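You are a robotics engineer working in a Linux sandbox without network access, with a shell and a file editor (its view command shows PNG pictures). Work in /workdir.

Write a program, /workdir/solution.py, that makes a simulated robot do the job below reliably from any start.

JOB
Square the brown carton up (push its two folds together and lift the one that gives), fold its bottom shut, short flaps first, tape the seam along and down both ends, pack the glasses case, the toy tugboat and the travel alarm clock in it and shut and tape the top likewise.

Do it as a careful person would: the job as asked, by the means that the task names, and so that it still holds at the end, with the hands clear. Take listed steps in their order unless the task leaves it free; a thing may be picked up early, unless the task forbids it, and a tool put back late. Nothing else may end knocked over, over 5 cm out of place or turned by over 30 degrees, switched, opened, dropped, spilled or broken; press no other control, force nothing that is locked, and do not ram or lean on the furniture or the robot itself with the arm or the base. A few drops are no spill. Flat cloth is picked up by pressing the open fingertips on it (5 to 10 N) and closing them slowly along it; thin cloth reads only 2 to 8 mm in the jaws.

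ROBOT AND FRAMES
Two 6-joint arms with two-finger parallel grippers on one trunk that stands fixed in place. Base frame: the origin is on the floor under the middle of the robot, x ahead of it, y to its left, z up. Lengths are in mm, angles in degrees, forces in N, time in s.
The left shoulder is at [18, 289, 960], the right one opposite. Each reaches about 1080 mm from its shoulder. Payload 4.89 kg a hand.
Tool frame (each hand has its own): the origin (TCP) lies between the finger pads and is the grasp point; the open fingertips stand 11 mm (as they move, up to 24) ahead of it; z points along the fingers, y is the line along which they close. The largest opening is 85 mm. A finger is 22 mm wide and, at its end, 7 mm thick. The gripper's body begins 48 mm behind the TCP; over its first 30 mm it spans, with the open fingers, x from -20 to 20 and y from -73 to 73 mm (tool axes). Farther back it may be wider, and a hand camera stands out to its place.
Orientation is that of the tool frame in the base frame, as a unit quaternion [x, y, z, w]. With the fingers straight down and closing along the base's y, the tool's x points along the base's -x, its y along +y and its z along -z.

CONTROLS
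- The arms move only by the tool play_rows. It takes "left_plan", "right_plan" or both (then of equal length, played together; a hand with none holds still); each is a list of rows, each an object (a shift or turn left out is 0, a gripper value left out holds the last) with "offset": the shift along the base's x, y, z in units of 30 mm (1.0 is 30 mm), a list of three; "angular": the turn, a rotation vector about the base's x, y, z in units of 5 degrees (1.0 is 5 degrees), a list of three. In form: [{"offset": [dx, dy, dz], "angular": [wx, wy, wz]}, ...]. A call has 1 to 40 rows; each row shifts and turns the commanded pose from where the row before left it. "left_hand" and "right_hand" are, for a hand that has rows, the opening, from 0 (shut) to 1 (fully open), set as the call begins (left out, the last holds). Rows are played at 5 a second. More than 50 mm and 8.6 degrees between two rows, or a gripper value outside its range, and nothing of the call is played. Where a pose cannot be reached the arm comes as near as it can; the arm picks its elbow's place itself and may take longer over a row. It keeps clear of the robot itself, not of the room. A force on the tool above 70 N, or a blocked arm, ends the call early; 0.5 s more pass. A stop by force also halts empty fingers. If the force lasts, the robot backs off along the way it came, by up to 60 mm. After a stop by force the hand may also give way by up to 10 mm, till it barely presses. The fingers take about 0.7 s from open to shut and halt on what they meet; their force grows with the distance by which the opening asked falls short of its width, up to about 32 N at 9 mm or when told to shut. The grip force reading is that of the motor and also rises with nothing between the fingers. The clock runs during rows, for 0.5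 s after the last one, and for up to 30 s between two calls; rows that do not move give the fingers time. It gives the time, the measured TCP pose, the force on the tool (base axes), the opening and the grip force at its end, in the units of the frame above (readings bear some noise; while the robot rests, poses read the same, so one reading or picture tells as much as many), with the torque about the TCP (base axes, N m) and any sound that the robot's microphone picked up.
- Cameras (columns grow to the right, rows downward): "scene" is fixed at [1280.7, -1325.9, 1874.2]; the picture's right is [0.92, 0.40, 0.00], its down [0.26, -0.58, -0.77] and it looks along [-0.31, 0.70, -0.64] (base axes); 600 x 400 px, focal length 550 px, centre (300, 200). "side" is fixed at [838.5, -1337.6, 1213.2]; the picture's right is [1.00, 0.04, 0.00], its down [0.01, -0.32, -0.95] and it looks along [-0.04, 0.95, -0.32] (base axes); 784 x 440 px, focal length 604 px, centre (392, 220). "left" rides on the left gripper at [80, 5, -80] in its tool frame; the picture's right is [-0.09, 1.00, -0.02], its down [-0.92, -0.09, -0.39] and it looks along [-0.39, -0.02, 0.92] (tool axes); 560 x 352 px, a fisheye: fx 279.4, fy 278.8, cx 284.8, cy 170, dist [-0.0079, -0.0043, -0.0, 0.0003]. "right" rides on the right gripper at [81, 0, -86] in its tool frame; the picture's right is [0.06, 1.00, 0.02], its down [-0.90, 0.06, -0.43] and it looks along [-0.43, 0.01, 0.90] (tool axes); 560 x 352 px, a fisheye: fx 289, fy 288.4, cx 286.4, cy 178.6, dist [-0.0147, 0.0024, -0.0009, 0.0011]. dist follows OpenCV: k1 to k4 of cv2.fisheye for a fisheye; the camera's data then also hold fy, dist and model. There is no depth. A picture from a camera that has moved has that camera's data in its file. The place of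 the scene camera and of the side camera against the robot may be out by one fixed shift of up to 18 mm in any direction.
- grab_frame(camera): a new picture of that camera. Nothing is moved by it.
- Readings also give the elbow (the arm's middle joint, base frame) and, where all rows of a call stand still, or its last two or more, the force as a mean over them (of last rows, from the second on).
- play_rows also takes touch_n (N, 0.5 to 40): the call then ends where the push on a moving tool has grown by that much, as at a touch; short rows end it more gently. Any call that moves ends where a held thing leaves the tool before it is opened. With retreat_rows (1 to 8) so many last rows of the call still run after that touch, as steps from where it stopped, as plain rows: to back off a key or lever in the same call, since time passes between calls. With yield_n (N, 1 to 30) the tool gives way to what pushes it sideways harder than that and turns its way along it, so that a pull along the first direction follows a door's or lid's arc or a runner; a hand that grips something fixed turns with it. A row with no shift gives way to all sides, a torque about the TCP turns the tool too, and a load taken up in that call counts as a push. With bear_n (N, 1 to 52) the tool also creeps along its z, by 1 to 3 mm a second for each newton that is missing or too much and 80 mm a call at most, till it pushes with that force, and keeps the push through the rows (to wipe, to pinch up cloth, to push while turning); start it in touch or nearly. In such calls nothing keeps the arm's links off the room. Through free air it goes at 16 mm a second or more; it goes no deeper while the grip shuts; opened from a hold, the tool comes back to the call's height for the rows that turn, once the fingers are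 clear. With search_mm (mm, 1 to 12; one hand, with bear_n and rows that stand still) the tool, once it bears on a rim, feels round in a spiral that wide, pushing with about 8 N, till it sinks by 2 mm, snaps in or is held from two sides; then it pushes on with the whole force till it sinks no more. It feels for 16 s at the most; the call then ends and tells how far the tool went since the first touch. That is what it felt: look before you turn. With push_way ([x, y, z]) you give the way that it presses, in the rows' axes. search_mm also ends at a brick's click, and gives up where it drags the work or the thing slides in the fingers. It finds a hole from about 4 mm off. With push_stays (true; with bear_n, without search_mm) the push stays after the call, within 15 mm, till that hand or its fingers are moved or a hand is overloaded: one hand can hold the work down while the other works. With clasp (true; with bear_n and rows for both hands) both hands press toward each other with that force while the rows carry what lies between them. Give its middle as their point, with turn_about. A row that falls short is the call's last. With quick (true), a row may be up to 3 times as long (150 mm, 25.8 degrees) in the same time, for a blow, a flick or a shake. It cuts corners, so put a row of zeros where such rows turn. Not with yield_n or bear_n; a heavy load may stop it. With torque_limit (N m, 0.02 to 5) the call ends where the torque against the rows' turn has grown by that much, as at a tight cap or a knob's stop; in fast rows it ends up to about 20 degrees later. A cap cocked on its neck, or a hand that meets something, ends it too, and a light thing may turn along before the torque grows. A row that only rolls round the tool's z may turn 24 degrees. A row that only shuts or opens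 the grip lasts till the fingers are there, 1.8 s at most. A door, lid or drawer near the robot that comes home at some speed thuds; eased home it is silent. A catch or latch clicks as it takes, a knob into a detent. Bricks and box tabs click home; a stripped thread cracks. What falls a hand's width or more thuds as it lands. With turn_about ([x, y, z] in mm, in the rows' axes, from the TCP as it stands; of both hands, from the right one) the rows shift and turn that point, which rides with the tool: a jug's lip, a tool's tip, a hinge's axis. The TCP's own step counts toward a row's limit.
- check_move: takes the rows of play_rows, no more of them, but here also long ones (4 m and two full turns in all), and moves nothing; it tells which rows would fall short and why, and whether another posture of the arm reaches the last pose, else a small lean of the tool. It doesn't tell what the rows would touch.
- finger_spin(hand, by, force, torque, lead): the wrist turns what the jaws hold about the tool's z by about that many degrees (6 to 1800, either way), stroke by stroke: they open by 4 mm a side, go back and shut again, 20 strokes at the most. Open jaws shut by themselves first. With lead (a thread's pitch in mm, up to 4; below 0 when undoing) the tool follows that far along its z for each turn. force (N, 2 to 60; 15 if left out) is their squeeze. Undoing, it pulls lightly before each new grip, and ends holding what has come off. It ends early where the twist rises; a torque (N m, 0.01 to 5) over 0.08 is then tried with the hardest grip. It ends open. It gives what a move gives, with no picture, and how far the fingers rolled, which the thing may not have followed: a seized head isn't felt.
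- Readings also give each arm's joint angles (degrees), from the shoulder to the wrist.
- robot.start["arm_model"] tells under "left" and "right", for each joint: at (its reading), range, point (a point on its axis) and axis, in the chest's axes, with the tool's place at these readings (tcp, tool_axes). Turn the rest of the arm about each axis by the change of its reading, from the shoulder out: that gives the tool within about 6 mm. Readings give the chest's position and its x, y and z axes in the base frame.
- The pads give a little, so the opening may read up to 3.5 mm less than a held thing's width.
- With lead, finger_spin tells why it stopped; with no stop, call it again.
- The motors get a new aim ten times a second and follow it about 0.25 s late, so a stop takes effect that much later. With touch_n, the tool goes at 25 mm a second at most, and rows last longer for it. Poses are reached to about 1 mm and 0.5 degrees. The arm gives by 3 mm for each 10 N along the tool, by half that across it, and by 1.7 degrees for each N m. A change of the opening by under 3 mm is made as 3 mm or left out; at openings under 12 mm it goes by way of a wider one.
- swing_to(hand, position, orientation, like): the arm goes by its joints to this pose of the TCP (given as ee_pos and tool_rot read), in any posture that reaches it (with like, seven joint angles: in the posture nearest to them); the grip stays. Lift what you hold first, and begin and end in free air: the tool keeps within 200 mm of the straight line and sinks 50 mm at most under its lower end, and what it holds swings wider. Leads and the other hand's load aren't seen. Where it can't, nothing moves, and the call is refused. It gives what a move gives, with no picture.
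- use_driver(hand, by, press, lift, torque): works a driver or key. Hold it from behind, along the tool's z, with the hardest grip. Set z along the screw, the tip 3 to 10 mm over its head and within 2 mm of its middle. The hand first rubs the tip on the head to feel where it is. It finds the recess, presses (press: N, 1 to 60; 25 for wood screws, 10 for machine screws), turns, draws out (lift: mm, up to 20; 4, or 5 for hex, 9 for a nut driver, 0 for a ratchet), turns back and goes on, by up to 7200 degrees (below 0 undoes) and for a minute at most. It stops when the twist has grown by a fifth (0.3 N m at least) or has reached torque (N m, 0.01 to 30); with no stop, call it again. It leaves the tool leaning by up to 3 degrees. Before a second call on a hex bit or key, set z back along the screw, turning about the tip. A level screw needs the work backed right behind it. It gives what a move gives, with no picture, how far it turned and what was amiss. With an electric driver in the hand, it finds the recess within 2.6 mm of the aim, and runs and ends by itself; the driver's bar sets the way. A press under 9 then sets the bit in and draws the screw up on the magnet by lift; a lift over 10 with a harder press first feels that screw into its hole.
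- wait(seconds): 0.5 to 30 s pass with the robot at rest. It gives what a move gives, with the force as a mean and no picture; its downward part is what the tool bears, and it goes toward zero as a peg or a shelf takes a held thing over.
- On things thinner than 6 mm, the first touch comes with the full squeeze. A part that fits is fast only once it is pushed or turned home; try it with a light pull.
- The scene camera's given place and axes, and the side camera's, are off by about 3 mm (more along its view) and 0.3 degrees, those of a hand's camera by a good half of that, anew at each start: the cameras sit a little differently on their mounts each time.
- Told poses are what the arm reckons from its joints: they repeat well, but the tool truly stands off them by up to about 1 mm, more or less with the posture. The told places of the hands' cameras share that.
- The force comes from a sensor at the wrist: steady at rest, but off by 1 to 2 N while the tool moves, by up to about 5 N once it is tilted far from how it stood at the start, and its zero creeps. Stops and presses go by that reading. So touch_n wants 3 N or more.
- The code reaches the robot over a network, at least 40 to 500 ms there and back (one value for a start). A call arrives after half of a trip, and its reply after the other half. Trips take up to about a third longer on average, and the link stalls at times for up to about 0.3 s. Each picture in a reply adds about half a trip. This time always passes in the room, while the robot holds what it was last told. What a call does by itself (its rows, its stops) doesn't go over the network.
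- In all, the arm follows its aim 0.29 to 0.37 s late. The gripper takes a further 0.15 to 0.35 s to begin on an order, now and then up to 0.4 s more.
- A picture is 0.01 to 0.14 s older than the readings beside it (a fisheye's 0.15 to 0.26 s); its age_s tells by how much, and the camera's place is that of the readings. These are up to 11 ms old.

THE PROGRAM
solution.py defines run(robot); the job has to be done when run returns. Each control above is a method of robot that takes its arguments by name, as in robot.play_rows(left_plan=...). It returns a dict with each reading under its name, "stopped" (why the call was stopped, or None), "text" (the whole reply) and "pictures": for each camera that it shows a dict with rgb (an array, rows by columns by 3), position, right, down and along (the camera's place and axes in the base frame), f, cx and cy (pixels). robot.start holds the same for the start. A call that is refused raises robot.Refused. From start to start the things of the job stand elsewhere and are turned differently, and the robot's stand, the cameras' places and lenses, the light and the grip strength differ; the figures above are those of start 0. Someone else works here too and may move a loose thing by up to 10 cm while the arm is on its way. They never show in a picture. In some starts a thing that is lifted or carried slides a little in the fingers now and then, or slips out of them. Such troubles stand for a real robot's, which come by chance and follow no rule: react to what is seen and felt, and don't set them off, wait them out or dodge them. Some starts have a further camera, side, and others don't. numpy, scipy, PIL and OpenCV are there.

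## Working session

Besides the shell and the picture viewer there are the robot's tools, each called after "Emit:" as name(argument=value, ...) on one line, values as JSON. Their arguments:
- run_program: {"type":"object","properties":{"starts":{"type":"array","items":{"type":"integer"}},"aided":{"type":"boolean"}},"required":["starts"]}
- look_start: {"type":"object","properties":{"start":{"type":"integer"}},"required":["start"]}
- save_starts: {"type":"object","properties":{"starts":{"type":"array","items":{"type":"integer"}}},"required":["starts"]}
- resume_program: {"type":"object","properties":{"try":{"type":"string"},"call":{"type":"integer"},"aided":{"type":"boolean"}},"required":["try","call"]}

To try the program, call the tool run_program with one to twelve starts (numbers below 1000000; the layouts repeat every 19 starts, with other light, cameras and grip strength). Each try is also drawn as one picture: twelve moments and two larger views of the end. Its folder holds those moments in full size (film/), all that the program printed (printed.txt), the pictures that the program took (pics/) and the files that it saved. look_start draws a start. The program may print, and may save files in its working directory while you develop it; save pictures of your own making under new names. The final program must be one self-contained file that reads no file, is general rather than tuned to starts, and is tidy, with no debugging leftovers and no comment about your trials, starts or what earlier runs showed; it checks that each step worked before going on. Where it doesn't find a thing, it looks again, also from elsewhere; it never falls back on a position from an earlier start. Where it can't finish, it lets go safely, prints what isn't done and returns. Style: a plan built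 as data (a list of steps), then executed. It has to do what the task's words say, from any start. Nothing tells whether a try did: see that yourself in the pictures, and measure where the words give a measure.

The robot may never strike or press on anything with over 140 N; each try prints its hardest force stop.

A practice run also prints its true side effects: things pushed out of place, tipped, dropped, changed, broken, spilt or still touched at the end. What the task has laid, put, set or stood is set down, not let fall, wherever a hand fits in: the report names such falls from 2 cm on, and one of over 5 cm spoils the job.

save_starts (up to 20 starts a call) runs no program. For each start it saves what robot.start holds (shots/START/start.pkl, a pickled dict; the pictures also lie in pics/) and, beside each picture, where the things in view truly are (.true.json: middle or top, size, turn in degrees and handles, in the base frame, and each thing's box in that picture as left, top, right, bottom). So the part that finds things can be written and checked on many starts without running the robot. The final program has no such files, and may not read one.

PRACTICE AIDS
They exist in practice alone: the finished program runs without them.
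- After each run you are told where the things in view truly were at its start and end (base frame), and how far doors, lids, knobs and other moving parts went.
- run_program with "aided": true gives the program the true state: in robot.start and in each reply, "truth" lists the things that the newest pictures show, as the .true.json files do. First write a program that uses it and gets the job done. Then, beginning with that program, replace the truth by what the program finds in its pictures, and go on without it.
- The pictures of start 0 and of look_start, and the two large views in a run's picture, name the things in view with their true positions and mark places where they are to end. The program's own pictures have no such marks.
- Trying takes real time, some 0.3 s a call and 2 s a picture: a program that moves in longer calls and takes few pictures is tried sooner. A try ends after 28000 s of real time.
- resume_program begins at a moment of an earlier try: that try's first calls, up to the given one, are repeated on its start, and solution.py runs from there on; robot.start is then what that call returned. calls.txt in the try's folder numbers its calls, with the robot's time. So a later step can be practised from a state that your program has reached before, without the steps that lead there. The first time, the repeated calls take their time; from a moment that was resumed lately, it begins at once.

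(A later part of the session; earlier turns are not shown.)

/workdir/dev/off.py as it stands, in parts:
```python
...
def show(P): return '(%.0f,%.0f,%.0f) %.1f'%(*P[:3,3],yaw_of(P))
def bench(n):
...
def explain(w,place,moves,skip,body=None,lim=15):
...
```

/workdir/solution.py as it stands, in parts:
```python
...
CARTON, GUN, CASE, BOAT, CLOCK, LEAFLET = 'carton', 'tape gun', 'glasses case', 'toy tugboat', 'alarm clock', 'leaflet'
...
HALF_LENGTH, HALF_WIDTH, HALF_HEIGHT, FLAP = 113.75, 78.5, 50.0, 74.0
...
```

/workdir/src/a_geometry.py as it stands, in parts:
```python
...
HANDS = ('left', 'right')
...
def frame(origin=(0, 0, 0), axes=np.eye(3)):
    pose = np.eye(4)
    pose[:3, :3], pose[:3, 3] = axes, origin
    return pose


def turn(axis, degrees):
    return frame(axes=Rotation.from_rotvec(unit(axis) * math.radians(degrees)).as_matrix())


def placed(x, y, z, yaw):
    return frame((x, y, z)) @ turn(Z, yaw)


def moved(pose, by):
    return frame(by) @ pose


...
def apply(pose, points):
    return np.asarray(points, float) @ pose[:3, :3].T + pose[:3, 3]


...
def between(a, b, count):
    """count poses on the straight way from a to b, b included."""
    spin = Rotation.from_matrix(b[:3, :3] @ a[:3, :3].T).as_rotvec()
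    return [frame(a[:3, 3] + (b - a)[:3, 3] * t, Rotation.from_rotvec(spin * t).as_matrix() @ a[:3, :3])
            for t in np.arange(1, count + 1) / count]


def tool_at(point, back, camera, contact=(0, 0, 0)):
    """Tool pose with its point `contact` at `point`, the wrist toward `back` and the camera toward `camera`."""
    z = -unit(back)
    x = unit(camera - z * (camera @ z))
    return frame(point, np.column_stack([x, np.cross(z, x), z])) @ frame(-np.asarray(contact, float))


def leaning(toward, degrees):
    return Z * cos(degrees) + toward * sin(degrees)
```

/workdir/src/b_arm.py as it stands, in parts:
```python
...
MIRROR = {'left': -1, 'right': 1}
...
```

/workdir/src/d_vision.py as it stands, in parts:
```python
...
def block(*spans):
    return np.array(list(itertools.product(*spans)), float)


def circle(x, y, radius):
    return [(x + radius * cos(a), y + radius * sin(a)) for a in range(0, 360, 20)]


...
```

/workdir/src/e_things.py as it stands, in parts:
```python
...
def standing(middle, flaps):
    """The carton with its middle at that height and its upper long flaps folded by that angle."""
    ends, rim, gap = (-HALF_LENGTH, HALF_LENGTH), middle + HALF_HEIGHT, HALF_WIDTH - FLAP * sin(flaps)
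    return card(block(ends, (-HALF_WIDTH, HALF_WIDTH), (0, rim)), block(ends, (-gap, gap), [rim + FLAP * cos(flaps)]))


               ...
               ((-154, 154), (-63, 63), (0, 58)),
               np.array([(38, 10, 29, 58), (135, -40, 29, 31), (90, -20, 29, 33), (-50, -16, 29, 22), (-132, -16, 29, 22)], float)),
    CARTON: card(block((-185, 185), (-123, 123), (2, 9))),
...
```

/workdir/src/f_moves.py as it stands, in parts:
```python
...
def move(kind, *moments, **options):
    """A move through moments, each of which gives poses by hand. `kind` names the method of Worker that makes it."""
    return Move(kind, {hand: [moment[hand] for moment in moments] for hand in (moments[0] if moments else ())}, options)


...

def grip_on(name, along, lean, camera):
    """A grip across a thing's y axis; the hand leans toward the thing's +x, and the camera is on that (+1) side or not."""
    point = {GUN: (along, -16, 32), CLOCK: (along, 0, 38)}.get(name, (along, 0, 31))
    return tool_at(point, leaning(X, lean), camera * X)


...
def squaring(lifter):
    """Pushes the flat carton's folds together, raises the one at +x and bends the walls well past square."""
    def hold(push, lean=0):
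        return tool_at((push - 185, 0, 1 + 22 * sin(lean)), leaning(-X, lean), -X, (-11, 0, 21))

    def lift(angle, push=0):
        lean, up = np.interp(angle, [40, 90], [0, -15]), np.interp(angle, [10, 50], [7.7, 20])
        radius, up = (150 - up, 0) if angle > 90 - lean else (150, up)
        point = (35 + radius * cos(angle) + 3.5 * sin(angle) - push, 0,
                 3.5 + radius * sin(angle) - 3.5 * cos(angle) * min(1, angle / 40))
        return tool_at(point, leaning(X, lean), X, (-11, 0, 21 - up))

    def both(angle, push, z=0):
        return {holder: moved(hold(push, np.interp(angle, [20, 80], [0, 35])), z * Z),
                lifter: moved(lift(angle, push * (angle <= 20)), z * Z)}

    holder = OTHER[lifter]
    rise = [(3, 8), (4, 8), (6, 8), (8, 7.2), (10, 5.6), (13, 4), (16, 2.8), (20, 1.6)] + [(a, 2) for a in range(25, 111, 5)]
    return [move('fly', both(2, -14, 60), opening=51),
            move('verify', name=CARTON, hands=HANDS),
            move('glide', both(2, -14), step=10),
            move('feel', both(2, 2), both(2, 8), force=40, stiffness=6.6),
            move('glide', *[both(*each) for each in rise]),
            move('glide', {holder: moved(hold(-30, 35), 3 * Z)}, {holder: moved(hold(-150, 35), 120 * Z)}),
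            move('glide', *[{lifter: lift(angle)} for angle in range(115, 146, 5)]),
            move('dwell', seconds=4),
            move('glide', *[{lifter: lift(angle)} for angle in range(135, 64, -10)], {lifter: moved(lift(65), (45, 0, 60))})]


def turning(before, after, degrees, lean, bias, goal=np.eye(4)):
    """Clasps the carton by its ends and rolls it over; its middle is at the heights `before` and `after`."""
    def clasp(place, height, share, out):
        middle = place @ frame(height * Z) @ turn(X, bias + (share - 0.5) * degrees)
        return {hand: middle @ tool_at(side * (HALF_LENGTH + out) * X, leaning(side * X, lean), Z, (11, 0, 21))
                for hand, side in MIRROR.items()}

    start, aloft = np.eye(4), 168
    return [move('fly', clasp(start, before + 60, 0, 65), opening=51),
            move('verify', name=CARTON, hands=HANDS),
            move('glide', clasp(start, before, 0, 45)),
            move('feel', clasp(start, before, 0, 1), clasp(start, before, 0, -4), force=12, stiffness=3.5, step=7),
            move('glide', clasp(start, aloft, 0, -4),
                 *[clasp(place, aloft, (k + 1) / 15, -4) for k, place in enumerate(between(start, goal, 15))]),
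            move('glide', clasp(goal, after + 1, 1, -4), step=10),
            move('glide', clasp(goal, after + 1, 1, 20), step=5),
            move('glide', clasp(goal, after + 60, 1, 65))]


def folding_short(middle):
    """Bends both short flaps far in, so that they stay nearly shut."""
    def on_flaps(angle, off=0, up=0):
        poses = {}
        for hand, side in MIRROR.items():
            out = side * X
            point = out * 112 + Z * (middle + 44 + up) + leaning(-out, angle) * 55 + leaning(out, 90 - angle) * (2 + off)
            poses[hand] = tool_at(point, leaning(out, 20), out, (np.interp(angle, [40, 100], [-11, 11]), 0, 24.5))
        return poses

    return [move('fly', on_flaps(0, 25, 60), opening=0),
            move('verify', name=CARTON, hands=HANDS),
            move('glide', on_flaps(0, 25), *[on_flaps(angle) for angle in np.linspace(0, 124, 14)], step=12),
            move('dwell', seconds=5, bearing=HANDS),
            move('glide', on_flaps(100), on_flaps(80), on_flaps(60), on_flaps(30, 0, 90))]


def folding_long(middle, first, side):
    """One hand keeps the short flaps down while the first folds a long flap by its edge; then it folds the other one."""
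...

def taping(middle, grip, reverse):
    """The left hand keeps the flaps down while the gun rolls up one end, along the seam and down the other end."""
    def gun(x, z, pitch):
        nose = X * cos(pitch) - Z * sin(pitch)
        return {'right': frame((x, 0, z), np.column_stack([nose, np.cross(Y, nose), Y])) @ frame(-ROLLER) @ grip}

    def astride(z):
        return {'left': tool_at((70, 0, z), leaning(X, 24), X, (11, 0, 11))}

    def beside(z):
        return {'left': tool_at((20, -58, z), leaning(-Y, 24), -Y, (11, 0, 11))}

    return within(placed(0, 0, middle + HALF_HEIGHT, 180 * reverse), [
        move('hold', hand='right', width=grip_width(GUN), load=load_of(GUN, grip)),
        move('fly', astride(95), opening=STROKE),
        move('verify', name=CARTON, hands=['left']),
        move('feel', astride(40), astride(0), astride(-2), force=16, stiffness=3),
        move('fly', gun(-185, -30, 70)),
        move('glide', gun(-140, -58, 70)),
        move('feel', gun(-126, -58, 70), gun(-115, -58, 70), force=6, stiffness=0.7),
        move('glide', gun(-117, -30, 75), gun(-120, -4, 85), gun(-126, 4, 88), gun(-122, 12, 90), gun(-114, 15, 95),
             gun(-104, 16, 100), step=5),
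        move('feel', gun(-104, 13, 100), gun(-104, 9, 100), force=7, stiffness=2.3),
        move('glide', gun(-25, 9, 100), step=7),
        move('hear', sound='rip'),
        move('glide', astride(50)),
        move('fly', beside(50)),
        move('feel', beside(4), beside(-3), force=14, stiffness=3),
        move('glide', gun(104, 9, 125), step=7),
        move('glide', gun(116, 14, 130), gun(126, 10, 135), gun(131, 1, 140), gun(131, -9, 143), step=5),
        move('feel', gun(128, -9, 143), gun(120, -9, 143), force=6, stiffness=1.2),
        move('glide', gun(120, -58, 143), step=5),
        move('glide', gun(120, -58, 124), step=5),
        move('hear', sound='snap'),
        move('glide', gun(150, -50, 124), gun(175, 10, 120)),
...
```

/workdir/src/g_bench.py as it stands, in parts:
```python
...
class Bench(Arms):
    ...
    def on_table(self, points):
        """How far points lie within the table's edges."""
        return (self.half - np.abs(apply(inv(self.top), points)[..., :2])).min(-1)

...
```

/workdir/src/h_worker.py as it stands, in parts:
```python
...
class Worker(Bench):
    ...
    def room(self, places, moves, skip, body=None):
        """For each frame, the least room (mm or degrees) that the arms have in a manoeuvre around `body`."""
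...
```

```bash
cd /workdir && cat > /tmp/u.py <<'EOF'
exec(open('/workdir/dev/off.py').read())
w=bench(0); w.things={}
def only(ms,h): return [m._replace(ways={k:v for k,v in m.ways.items() if k==h}) for m in ms]
xs=range(480,721,40); ys=range(-200,161,40)
for yaw in (-30,-45,-60,-75,-90):
    P=np.array([placed(x,y,w.table,yaw) for x in xs for y in ys]); out=[]
    V=[(a,c) for a in (0,15,25,35,45,55) for c in (1,-1)]
    for f in (lambda m:only(m,'right'),lambda m:m):
      for mid in (124,50):
        r=np.array([w.room(P,f(taping(mid,grip_on(GUN,-65,-a,c),1)),(),standing(mid,90)) for a,c in V])
        out.append(np.int32(np.clip(np.ceil(r.max(0)/3),0,9)).reshape(len(xs),-1)); sc=np.clip(r,0,25).sum(1); print([(V[i],int(sc[i])) for i in np.argsort(-sc)[:3]],end=' ')
    print('\nyaw',yaw)
    for i in range(len(xs)): print(xs[i],'  '.join(''.join(map(str,o[i])) for o in out))
EOF
python3 /tmp/u.py
```

```text
[((35, 1), 1356), ((45, 1), 1301), ((35, -1), 1143)] [((35, 1), 1291), ((45, 1), 1280), ((55, 1), 1120)] [((25, 1), 69), ((35, 1), 68), ((15, 1), 66)] [((35, 1), 66), ((35, -1), 64), ((45, 1), 61)] 
yaw -30
480 4456566789  3455445578  1111111111  1111111100
520 5778888999  3556777788  1111111111  1111111110
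560 5799999999  4678888999  1111111111  1111111110
600 6899999999  5789999999  1111111111  1111111111
640 7999999999  6899999999  1111111111  1111111111
680 6899999999  7999999999  1111111111  1111111111
720 7778888988  7999999998  1111111111  1111111111
[((55, 1), 1421), ((45, 1), 1274), ((35, 1), 1178)] [((55, 1), 1365), ((45, 1), 1114), ((35, 1), 993)] [((15, 1), 65), ((0, 1), 62), ((25, 1), 52)] [((35, -1), 46), ((35, 1), 40), ((45, 1), 35)] 
yaw -45
480 7776666666  7776666666  1111111110  1111110000
520 7777777777  6777776666  1111111110  1111110000
560 7778778999  6677777776  1111111111  1111110000
600 8888789999  7767777777  1111111111  1111111111
640 9989999999  8888877999  1111111111  1111111111
680 9999999999  9989999999  1111111111  1111111111
720 9999999999  9999999999  0111111111  1111111111
[((0, 1), 1119), ((55, 1), 1106), ((45, 1), 973)] [((55, 1), 1147), ((45, 1), 944), ((0, 1), 698)] [((0, 1), 38), ((15, 1), 19), ((25, -1), 16)] [((0, 1), 31), ((25, -1), 15), ((15, 1), 14)] 
yaw -60
480 6666666665  6666666666  1111111000  1111000000
520 6666666665  6666666666  1111111000  1111000000
560 6666667777  6666666666  1111111100  1110000000
600 7767788999  7766666666  1111111100  1111111111
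640 7789999999  7777677889  1111100000  1111111111
680 7889999999  7789889999  0010000000  0111111111
720 9899999999  8899999999  0000000000  0010000000
[((55, 1), 725), ((45, 1), 673), ((0, 1), 530)] [((55, 1), 762), ((45, 1), 700), ((35, 1), 345)] [((0, 1), 0), ((0, -1), 0), ((15, 1), 0)] [((0, 1), 1), ((0, -1), 0), ((15, 1), 0)] 
yaw -75
480 6666666432  6666666443  0000000000  0000000000
520 6666666430  6666666443  0000000000  0000000000
560 6666666430  6666666430  0000000000  0000000000
600 6666664432  6666666432  0000000000  0000000001
640 6666664340  6666665430  0000000000  0000000000
680 7777766660  6666665560  0000000000  0000000000
720 9999998840  6666778800  0000000000  0000000000
[((55, 1), 435), ((45, 1), 401), ((35, 1), 289)] [((55, 1), 433), ((45, 1), 367), ((35, 1), 262)] [((0, 1), 0), ((0, -1), 0), ((15, 1), 0)] [((25, 1), 2), ((25, -1), 0), ((0, 1), 0)] 
yaw -90
480 7666653100  4333422110  0000000000  0000000000
520 6777553100  6555643100  0000000000  0000011100
560 6667533100  6667553100  0000000000  0000000000
600 6666431000  6666433000  0000000000  0000000000
640 6664430000  6666430000  0000000000  0000000000
680 6664330000  6664430000  0000000000  0000000000
720 6644310000  6664310000  0000000000  0000000000
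```

```bash
cd /workdir && python3 - <<'EOF'
p='/workdir/src/e_things.py'; s=open(p).read()
s=s.replace("""np.array([(38, 10, 29, 58), (135, -40, 29, 31), (90, -20, 29, 33), (-50, -16, 29, 22), (-132, -16, 29, 22)], float)),""","""np.array([(x, y, 29, 34) for x, y in circle(38, 10, 23)[::3] + [(95, -20), (130, -40)]]
                        + [(x, -16, 29, 22) for x in (-50, -90, -132)])),""")
open(p,'w').write(s)
p='/workdir/src/f_moves.py'; s=open(p).read()
s=s.replace("def taping(middle, grip, reverse):","def taping(middle, grip, A=(24,0,1), B=(20,-1,24,0,1)):").replace("180 * reverse","180")
s=s.replace("tool_at((70, 0, z), leaning(X, 24), X, (11, 0, 11))","placed(70, 0, z, A[1]) @ tool_at(0 * Z, leaning(X, A[0]), A[2] * X, (11 * A[2], 0, 11))")
s=s.replace("tool_at((20, -58, z), leaning(-Y, 24), -Y, (11, 0, 11))","placed(B[0], B[1] * 58, z, B[1] * (90 - B[3])) @ tool_at(0 * Z, leaning(X, B[2]), B[4] * X, (11 * B[4], 0, 11))")
open(p,'w').write(s)
EOF
cat > /tmp/u.py <<'EOF'
exec(open('/workdir/dev/off.py').read())
w=bench(0); w.things={}
xs=range(540,661,40); ys=range(-120,81,50)
for yaw in (-45,-60,-75):
    P=np.array([placed(x,y,w.table,yaw) for x in xs for y in ys])
    def ev(g,sl,**k): return np.clip(np.min([w.room(P,sl(taping(mid,grip_on(GUN,-65,-g,1),**k)),(),standing(mid,90)) for mid in (124,50)],0),0,25).mean().round(1)
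    R=[(ev(g,lambda m:m[:12],A=A),g,A) for g in (0,25,45) for A in itertools.product((10,24,40),(-25,0,25),(1,-1))]
    print(yaw,'A',*[sorted([(float(a),c) for a,b,c in R if b==g])[::-1][:3] for g in (0,25,45)],sep='\n  ')
    R=[(ev(g,lambda m:m[:1]+m[4:11]+m[12:],B=B),g,B) for g in (0,25,45) for B in itertools.product((-30,50),(-1,1),(20,40,60),(0,20),(1,-1)) if B[2]<40 or B[4]<0]
    print(yaw,'B',*[sorted([(float(a),c) for a,b,c in R if b==g])[::-1][:4] for g in (0,25,45)],sep='\n  ')
EOF
python3 /tmp/u.py
```

```text
-45
  A
  [(18.6, (40, 25, 1)), (18.6, (40, 0, 1)), (18.6, (40, -25, 1))]
  [(21.1, (24, 25, 1)), (21.1, (24, 0, 1)), (21.1, (24, -25, 1))]
  [(25.0, (24, 25, 1)), (25.0, (24, 0, 1)), (25.0, (24, -25, 1))]
-45
  B
  [(6.1, (-30, -1, 60, 20, -1)), (5.3, (50, -1, 60, 0, -1)), (2.3, (50, -1, 20, 0, 1)), (2.0, (50, -1, 40, 0, -1))]
  [(4.1, (-30, -1, 60, 20, -1)), (3.6, (50, -1, 60, 0, -1)), (2.3, (50, -1, 20, 0, 1)), (1.6, (50, -1, 40, 0, -1))]
  [(5.7, (-30, -1, 60, 20, -1)), (5.5, (50, -1, 60, 0, -1)), (2.2, (50, -1, 20, 0, 1)), (1.9, (50, -1, 40, 0, -1))]
-60
  A
  [(13.0, (40, 25, 1)), (13.0, (40, 0, 1)), (13.0, (40, 0, -1))]
  [(24.4, (40, -25, 1)), (24.4, (24, 25, 1)), (24.4, (24, 0, 1))]
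  [(25.0, (40, -25, 1)), (25.0, (40, -25, -1)), (25.0, (24, 25, 1))]
-60
  B
  [(2.1, (50, -1, 40, 0, -1)), (1.5, (50, -1, 60, 20, -1)), (1.5, (50, -1, 20, 0, 1)), (0.6, (-30, -1, 60, 20, -1))]
  [(0.8, (50, -1, 20, 0, 1)), (0.5, (50, -1, 60, 20, -1)), (0.2, (50, -1, 40, 0, -1)), (0.0, (50, 1, 60, 20, -1))]
  [(0.0, (50, 1, 60, 20, -1)), (0.0, (50, 1, 60, 0, -1)), (0.0, (50, 1, 40, 20, -1)), (0.0, (50, 1, 40, 0, -1))]
-75
  A
  [(5.2, (40, 25, 1)), (5.2, (40, 25, -1)), (5.2, (40, 0, 1))]
  [(23.6, (40, 0, 1)), (23.6, (40, 0, -1)), (23.6, (40, -25, 1))]
  [(24.7, (40, 0, 1)), (24.7, (40, 0, -1)), (24.7, (40, -25, 1))]
-75
  B
  [(0.0, (50, 1, 60, 20, -1)), (0.0, (50, 1, 60, 0, -1)), (0.0, (50, 1, 40, 20, -1)), (0.0, (50, 1, 40, 0, -1))]
  [(0.0, (50, 1, 60, 20, -1)), (0.0, (50, 1, 60, 0, -1)), (0.0, (50, 1, 40, 20, -1)), (0.0, (50, 1, 40, 0, -1))]
  [(0.0, (50, 1, 60, 20, -1)), (0.0, (50, 1, 60, 0, -1)), (0.0, (50, 1, 40, 20, -1)), (0.0, (50, 1, 40, 0, -1))]
```

```bash
cd /workdir && cat > /tmp/u.py <<'EOF'
exec(open('/workdir/dev/off.py').read())
w=bench(0); w.things={}
xs=range(540,661,40); ys=range(-120,81,50)
for yaw in (-15,-30,-40):
    P=np.array([placed(x,y,w.table,yaw) for x in xs for y in ys])
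    def ev(g,sl,**k): return np.clip(np.min([w.room(P,sl(taping(mid,grip_on(GUN,-65,-g,1),**k)),(),standing(mid,90)) for mid in (124,50)],0),0,25).mean().round(1)
    R=[(ev(g,lambda m:m[:1]+m[4:11]+m[12:],B=B),g,B) for g in (25,45) for B in itertools.product((-50,0,50),(-1,),(20,30,40,50,60),(0,20),(1,-1)) if B[2]<40 or B[4]<0]
    print(yaw,'B',*[sorted([(float(a),c) for a,b,c in R if b==g])[::-1][:5] for g in (25,45)],sep='\n  ')
for B in ((50,-1,60,0,-1),(-30,-1,60,20,-1),(50,-1,20,0,1)):
    m=taping(124,grip_on(GUN,-65,-45,1),B=B); print(B); explain(w,placed(600,-40,w.table,-45),m,(),standing(124,90),20)
EOF
python3 /tmp/u.py
```

```text
-15
  B
  [(3.5, (50, -1, 60, 0, -1)), (3.5, (50, -1, 50, 0, -1)), (3.5, (0, -1, 60, 20, -1)), (3.5, (0, -1, 60, 0, -1)), (3.5, (0, -1, 50, 20, -1))]
  [(12.0, (0, -1, 50, 20, -1)), (11.2, (-50, -1, 60, 0, -1)), (10.5, (0, -1, 30, 20, 1)), (10.4, (0, -1, 60, 20, -1)), (10.2, (50, -1, 60, 0, -1))]
-30
  B
  [(3.9, (0, -1, 60, 20, -1)), (3.9, (0, -1, 50, 20, -1)), (3.9, (0, -1, 30, 20, 1)), (3.8, (50, -1, 60, 0, -1)), (3.7, (0, -1, 60, 0, -1))]
  [(21.8, (0, -1, 50, 20, -1)), (18.2, (0, -1, 60, 20, -1)), (18.1, (0, -1, 30, 20, 1)), (17.1, (50, -1, 60, 0, -1)), (16.3, (-50, -1, 60, 0, -1))]
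-40
  B
  [(5.2, (0, -1, 60, 20, -1)), (5.2, (0, -1, 50, 20, -1)), (4.7, (0, -1, 30, 20, 1)), (4.6, (50, -1, 60, 0, -1)), (4.1, (50, -1, 50, 0, -1))]
  [(10.5, (0, -1, 50, 20, -1)), (9.7, (0, -1, 60, 20, -1)), (9.5, (0, -1, 30, 20, 1)), (9.2, (50, -1, 60, 0, -1)), (8.5, (50, -1, 50, 0, -1))]
(50, -1, 60, 0, -1)
   12  apart(42, 58)=18
   14  apart(9, 33)=8 r.own=18
   15  apart(9, 33)=16 r.own=19
   16  r.own=17
(-30, -1, 60, 20, -1)
   14  apart(9, 33)=6 r.own=18
   15  apart(9, 33)=14 r.own=19
   16  r.own=17
(50, -1, 20, 0, 1)
   11  apart(44, 58)=19
   12  apart(38, 52)=5
   13  apart(43, 58)=12
   14  apart(9, 32)=8 r.own=18
   15  apart(41, 58)=13 r.own=19
   16  r.own=17
   17  apart(45, 51)=11
```

```bash
cd /workdir && python3 - <<'EOF'
p='/workdir/src/f_moves.py'; s=open(p).read()
s=s.replace("def taping(middle, grip, A=(24,0,1), B=(20,-1,24,0,1)):","def taping(middle, grip, along, lean, twist):")
s=s.replace("placed(70, 0, z, A[1]) @ tool_at(0 * Z, leaning(X, A[0]), A[2] * X, (11 * A[2], 0, 11))","tool_at((70, 0, z), leaning(X, 24), X, (11, 0, 11))")
s=s.replace("        return {'left': placed(B[0], B[1] * 58, z, B[1] * (90 - B[3])) @ tool_at(0 * Z, leaning(X, B[2]), B[4] * X, (11 * B[4], 0, 11))}",
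"        camera = 1 if lean < 40 else -1\n        return {'left': placed(along, -56, z, twist - 90) @ tool_at(0 * Z, leaning(X, lean), camera * X, (11 * camera, 0, 17))}")
s=s.replace("move('fly', beside(50)),","move('fly', beside(50), opening=68),")
s=s.replace("143","141")
a=s.index("def turning"); b=s.index("def folding_short")
s=s[:a]+'''def turning(hand, before, after, degrees, lean, bias, goal=np.eye(4)):
    """One hand's share in clasping the carton by its ends and rolling it over, its middle from height `before` to `after`."""
    def clasp(place, height, share, gap):
        pose = tool_at(out * (HALF_LENGTH + gap), leaning(out, lean), camera * Z, (11 * camera, 0, 21))
        return {hand: place @ frame(height * Z) @ turn(X, bias + (share - 0.5) * degrees) @ pose}

    start, aloft, out, camera = np.eye(4), 168, MIRROR[hand] * X, 1 if lean > 42 else -1
    return [move('fly', clasp(start, before + 30, 0, 50), opening=51),
            move('verify', name=CARTON, hands=HANDS),
            move('glide', clasp(start, before, 0, 40)),
            move('feel', clasp(start, before, 0, 1), clasp(start, before, 0, -4), force=12, stiffness=3.5, step=7),
            move('glide', clasp(start, aloft, 0, -4),
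                 *[clasp(place, aloft, (k + 1) / 15, -4) for k, place in enumerate(between(start, goal, 15))]),
            move('glide', clasp(goal, after + 1, 1, -4), step=10),
            move('glide', clasp(goal, after + 1, 1, 15), step=5),
            move('glide', clasp(goal, after + 30, 1, 35))]


'''+s[b:]
s=s.replace('''def grip_on(''','''def together(one, two):
    return [a._replace(ways={**a.ways, **b.ways}) for a, b in zip(one, two)]


def grip_on(''')
s=s.replace("{holder: moved(hold(-150, 35), 120 * Z)}","{holder: moved(hold(-60, 30), 100 * Z)},\n                 {holder: moved(hold(-60, 10), 170 * Z)}")
s+='''

# The variants among which the roomiest is chosen.
GRIPS = {GUN: [grip_on(GUN, -65, lean, 1) for lean in (-45, -36, -54)],
         CASE: [grip_on(CASE, 0, -10 * camera, camera) for camera in (1, -1)],
         BOAT: [grip_on(BOAT, 0, -10 * camera, camera) for camera in (1, -1)],
         CLOCK: [grip_on(CLOCK, 0, 25 * camera, camera) for camera in (1, -1)]}
CLASPS = list(itertools.product((55, 45, 65, 28, 36), (0, 15, -15, 30)))
WEIGHTS = [(0, 30, 20), (0, 50, 20), (50, 55, 0)]
FOLDS = list(itertools.product(HANDS, (1, -1)))
'''
open(p,'w').write(s)
EOF
cat > /tmp/t.py <<'EOF'
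exec(open('/workdir/dev/off.py').read())
skip=(CARTON,)+GOODS
for n in map(int,sys.argv[1:]):
    w=bench(n); t=time.time()
    P=np.array([placed(x,y,w.table,a) for x in range(480,801,20) for y in range(-200,201,20) for a in range(-90,1,5)])
    pts=block((-114,114),(-124,124),[0]); P=P[[w.on_table(apply(p,pts)).min()>10 for p in P]]
    S={}
    for m in (124,50): S['tape%d'%m]=([taping(m,g,*k) for g in GRIPS[GUN] for k in WEIGHTS],standing(m,90))
    for h in HANDS[::-1]:
        for a,b in((124,77),(77,50)): S['%s%d'%(h[0],b)]=([turning(h,a,b,-90,*c) for c in CLASPS],standing(124,0))
    for m in (124,50):
        S['s%d'%m]=([folding_short(m)],standing(m,0)); S['L%d'%m]=([folding_long(m,*f) for f in FOLDS],standing(m,0))
    R={}
    for k,(ms,body) in S.items():
        R[k]=np.max([w.room(P,m,skip,body) for m in ms],0); ok=R[k]>0
        if not ok.any(): print('none at',k); break
        P=P[ok]; R={a:b[ok] for a,b in R.items()}
    tot=np.min(list(R.values()),0); i=tot.argmax()
    print(n,'%.0fs'%(time.time()-t),len(P),show(P[i]),'edge %.0f'%w.on_table(P[i][:3,3]),' '.join('%s=%.0f'%(k,v[i]) for k,v in R.items()),flush=True)
EOF
python3 /tmp/t.py 0 1 2 3 4 5 6 7 8 > /tmp/o1 & python3 /tmp/t.py 9 10 11 12 13 14 15 16 17 18; wait; cat /tmp/o1
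```

```text
9 31s 219 (520,20,711) -40.0 edge 163 tape124=18 tape50=13 r77=20 r50=20 l77=15 l50=14 s124=25 L124=12 s50=24 L50=12
10 19s 111 (540,40,718) -40.0 edge 151 tape124=16 tape50=17 r77=16 r50=16 l77=15 l50=15 s124=25 L124=12 s50=25 L50=12
11 13s 19 (520,100,719) -30.0 edge 188 tape124=20 tape50=20 r77=7 r50=7 l77=9 l50=7 s124=25 L124=12 s50=18 L50=12
12 22s 283 (540,-140,718) -50.0 edge 142 tape124=21 tape50=21 r77=25 r50=25 l77=25 l50=24 s124=25 L124=12 s50=25 L50=12
13 25s 98 (500,-80,712) -40.0 edge 145 tape124=23 tape50=23 r77=12 r50=12 l77=18 l50=18 s124=25 L124=12 s50=25 L50=12
14 15s 191 (540,-120,718) -50.0 edge 145 tape124=18 tape50=15 r77=25 r50=25 l77=25 l50=22 s124=25 L124=12 s50=25 L50=12
15 8s 5 (580,100,729) -35.0 edge 189 tape124=5 tape50=10 r77=4 r50=4 l77=14 l50=14 s124=25 L124=12 s50=25 L50=12
none at tape124
16 7s 2473 (720,40,718) -65.0 edge 213 tape124=-0
17 17s 106 (540,40,718) -40.0 edge 152 tape124=16 tape50=17 r77=16 r50=16 l77=15 l50=15 s124=25 L124=12 s50=25 L50=12
none at tape124
18 10s 2784 (720,80,721) -25.0 edge 285 tape124=-0
0 26s 173 (520,40,717) -40.0 edge 163 tape124=14 tape50=14 r77=16 r50=16 l77=13 l50=13 s124=25 L124=12 s50=23 L50=12
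none at tape124
1 9s 2711 (800,160,715) -55.0 edge 201 tape124=-0
2 33s 367 (500,-20,716) -40.0 edge 169 tape124=19 tape50=16 r77=25 r50=25 l77=15 l50=15 s124=25 L124=12 s50=25 L50=12
3 15s 159 (560,-80,713) -45.0 edge 139 tape124=20 tape50=20 r77=23 r50=24 l77=25 l50=21 s124=25 L124=12 s50=25 L50=12
4 23s 45 (480,-80,716) -50.0 edge 147 tape124=18 tape50=18 r77=13 r50=13 l77=21 l50=21 s124=25 L124=12 s50=25 L50=12
5 36s 442 (480,-80,720) -40.0 edge 146 tape124=18 tape50=18 r77=25 r50=25 l77=15 l50=15 s124=25 L124=12 s50=25 L50=12
none at tape124
6 13s 3551 (600,0,710) -90.0 edge 202 tape124=-0
none at tape124
7 10s 3071 (760,-180,717) -35.0 edge 176 tape124=-0
8 9s 72 (600,-60,717) -50.0 edge 146 tape124=19 tape50=15 r77=17 r50=17 l77=25 l50=25 s124=25 L124=12 s50=25 L50=12
```

```bash
cd /workdir && cat > /tmp/u.py <<'EOF'
exec(open('/workdir/dev/off.py').read())
skip=(CARTON,)+GOODS
for n in (1,7):
    w=bench(n); print(n); explain(w,placed(540,20,w.table,-40),taping(124,GRIPS[GUN][0],*WEIGHTS[0]),skip,standing(124,90))
    P=placed(540,20,w.table,-40)[None]; print(w.room(P,taping(124,GRIPS[GUN][0],*WEIGHTS[0]),skip,standing(124,90)))
    P=np.array([placed(x,y,w.table,a) for x in range(480,801,20) for y in range(-200,201,20) for a in range(-90,1,5)])
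    r=w.room(P,taping(124,GRIPS[GUN][0],*WEIGHTS[0]),skip,standing(124,90)); print(np.isnan(r).sum(),np.nanmax(r))
EOF
python3 /tmp/u.py
```

```text
1
   0 F l.wall=-241
   1  l.wall=-238
   5  r.wall=-2
   6  r.wall=-32
   7  r.wall=-30
   8  r.wall=-51
   9  l.wall=-243
   10 F l.wall=-235
   11  l.wall=-228
   12  r.wall=-180
   13  r.wall=-221
   14  apart(9, 31)=5 r.wall=-245
   15  apart(9, 31)=11 r.wall=-242
   16  r.wall=-242
   17  r.wall=-190
   18  r.wall=-220
   19  l.wall=-237
[-245.5]
0 -0.007591663893180112
7
   0 F l.wall=-240
   1  l.wall=-239
   2 F r.wall=-32
   3  r.wall=-42
   4  r.wall=-50
   5  r.wall=-91
   6  r.wall=-120
   7  r.wall=-119
   8  r.wall=-143
   9  l.wall=-244
   10 F l.wall=-226
   11  l.wall=-238
   12  r.wall=-221
   13  r.wall=-245
   14  apart(9, 31)=4 r.wall=-238
   15  apart(9, 31)=11 r.wall=-244
   16  r.wall=-244
   17  r.wall=-231
   18  r.wall=-246
   19  l.wall=-225
[-246.]
0 -0.11957243638462156
```

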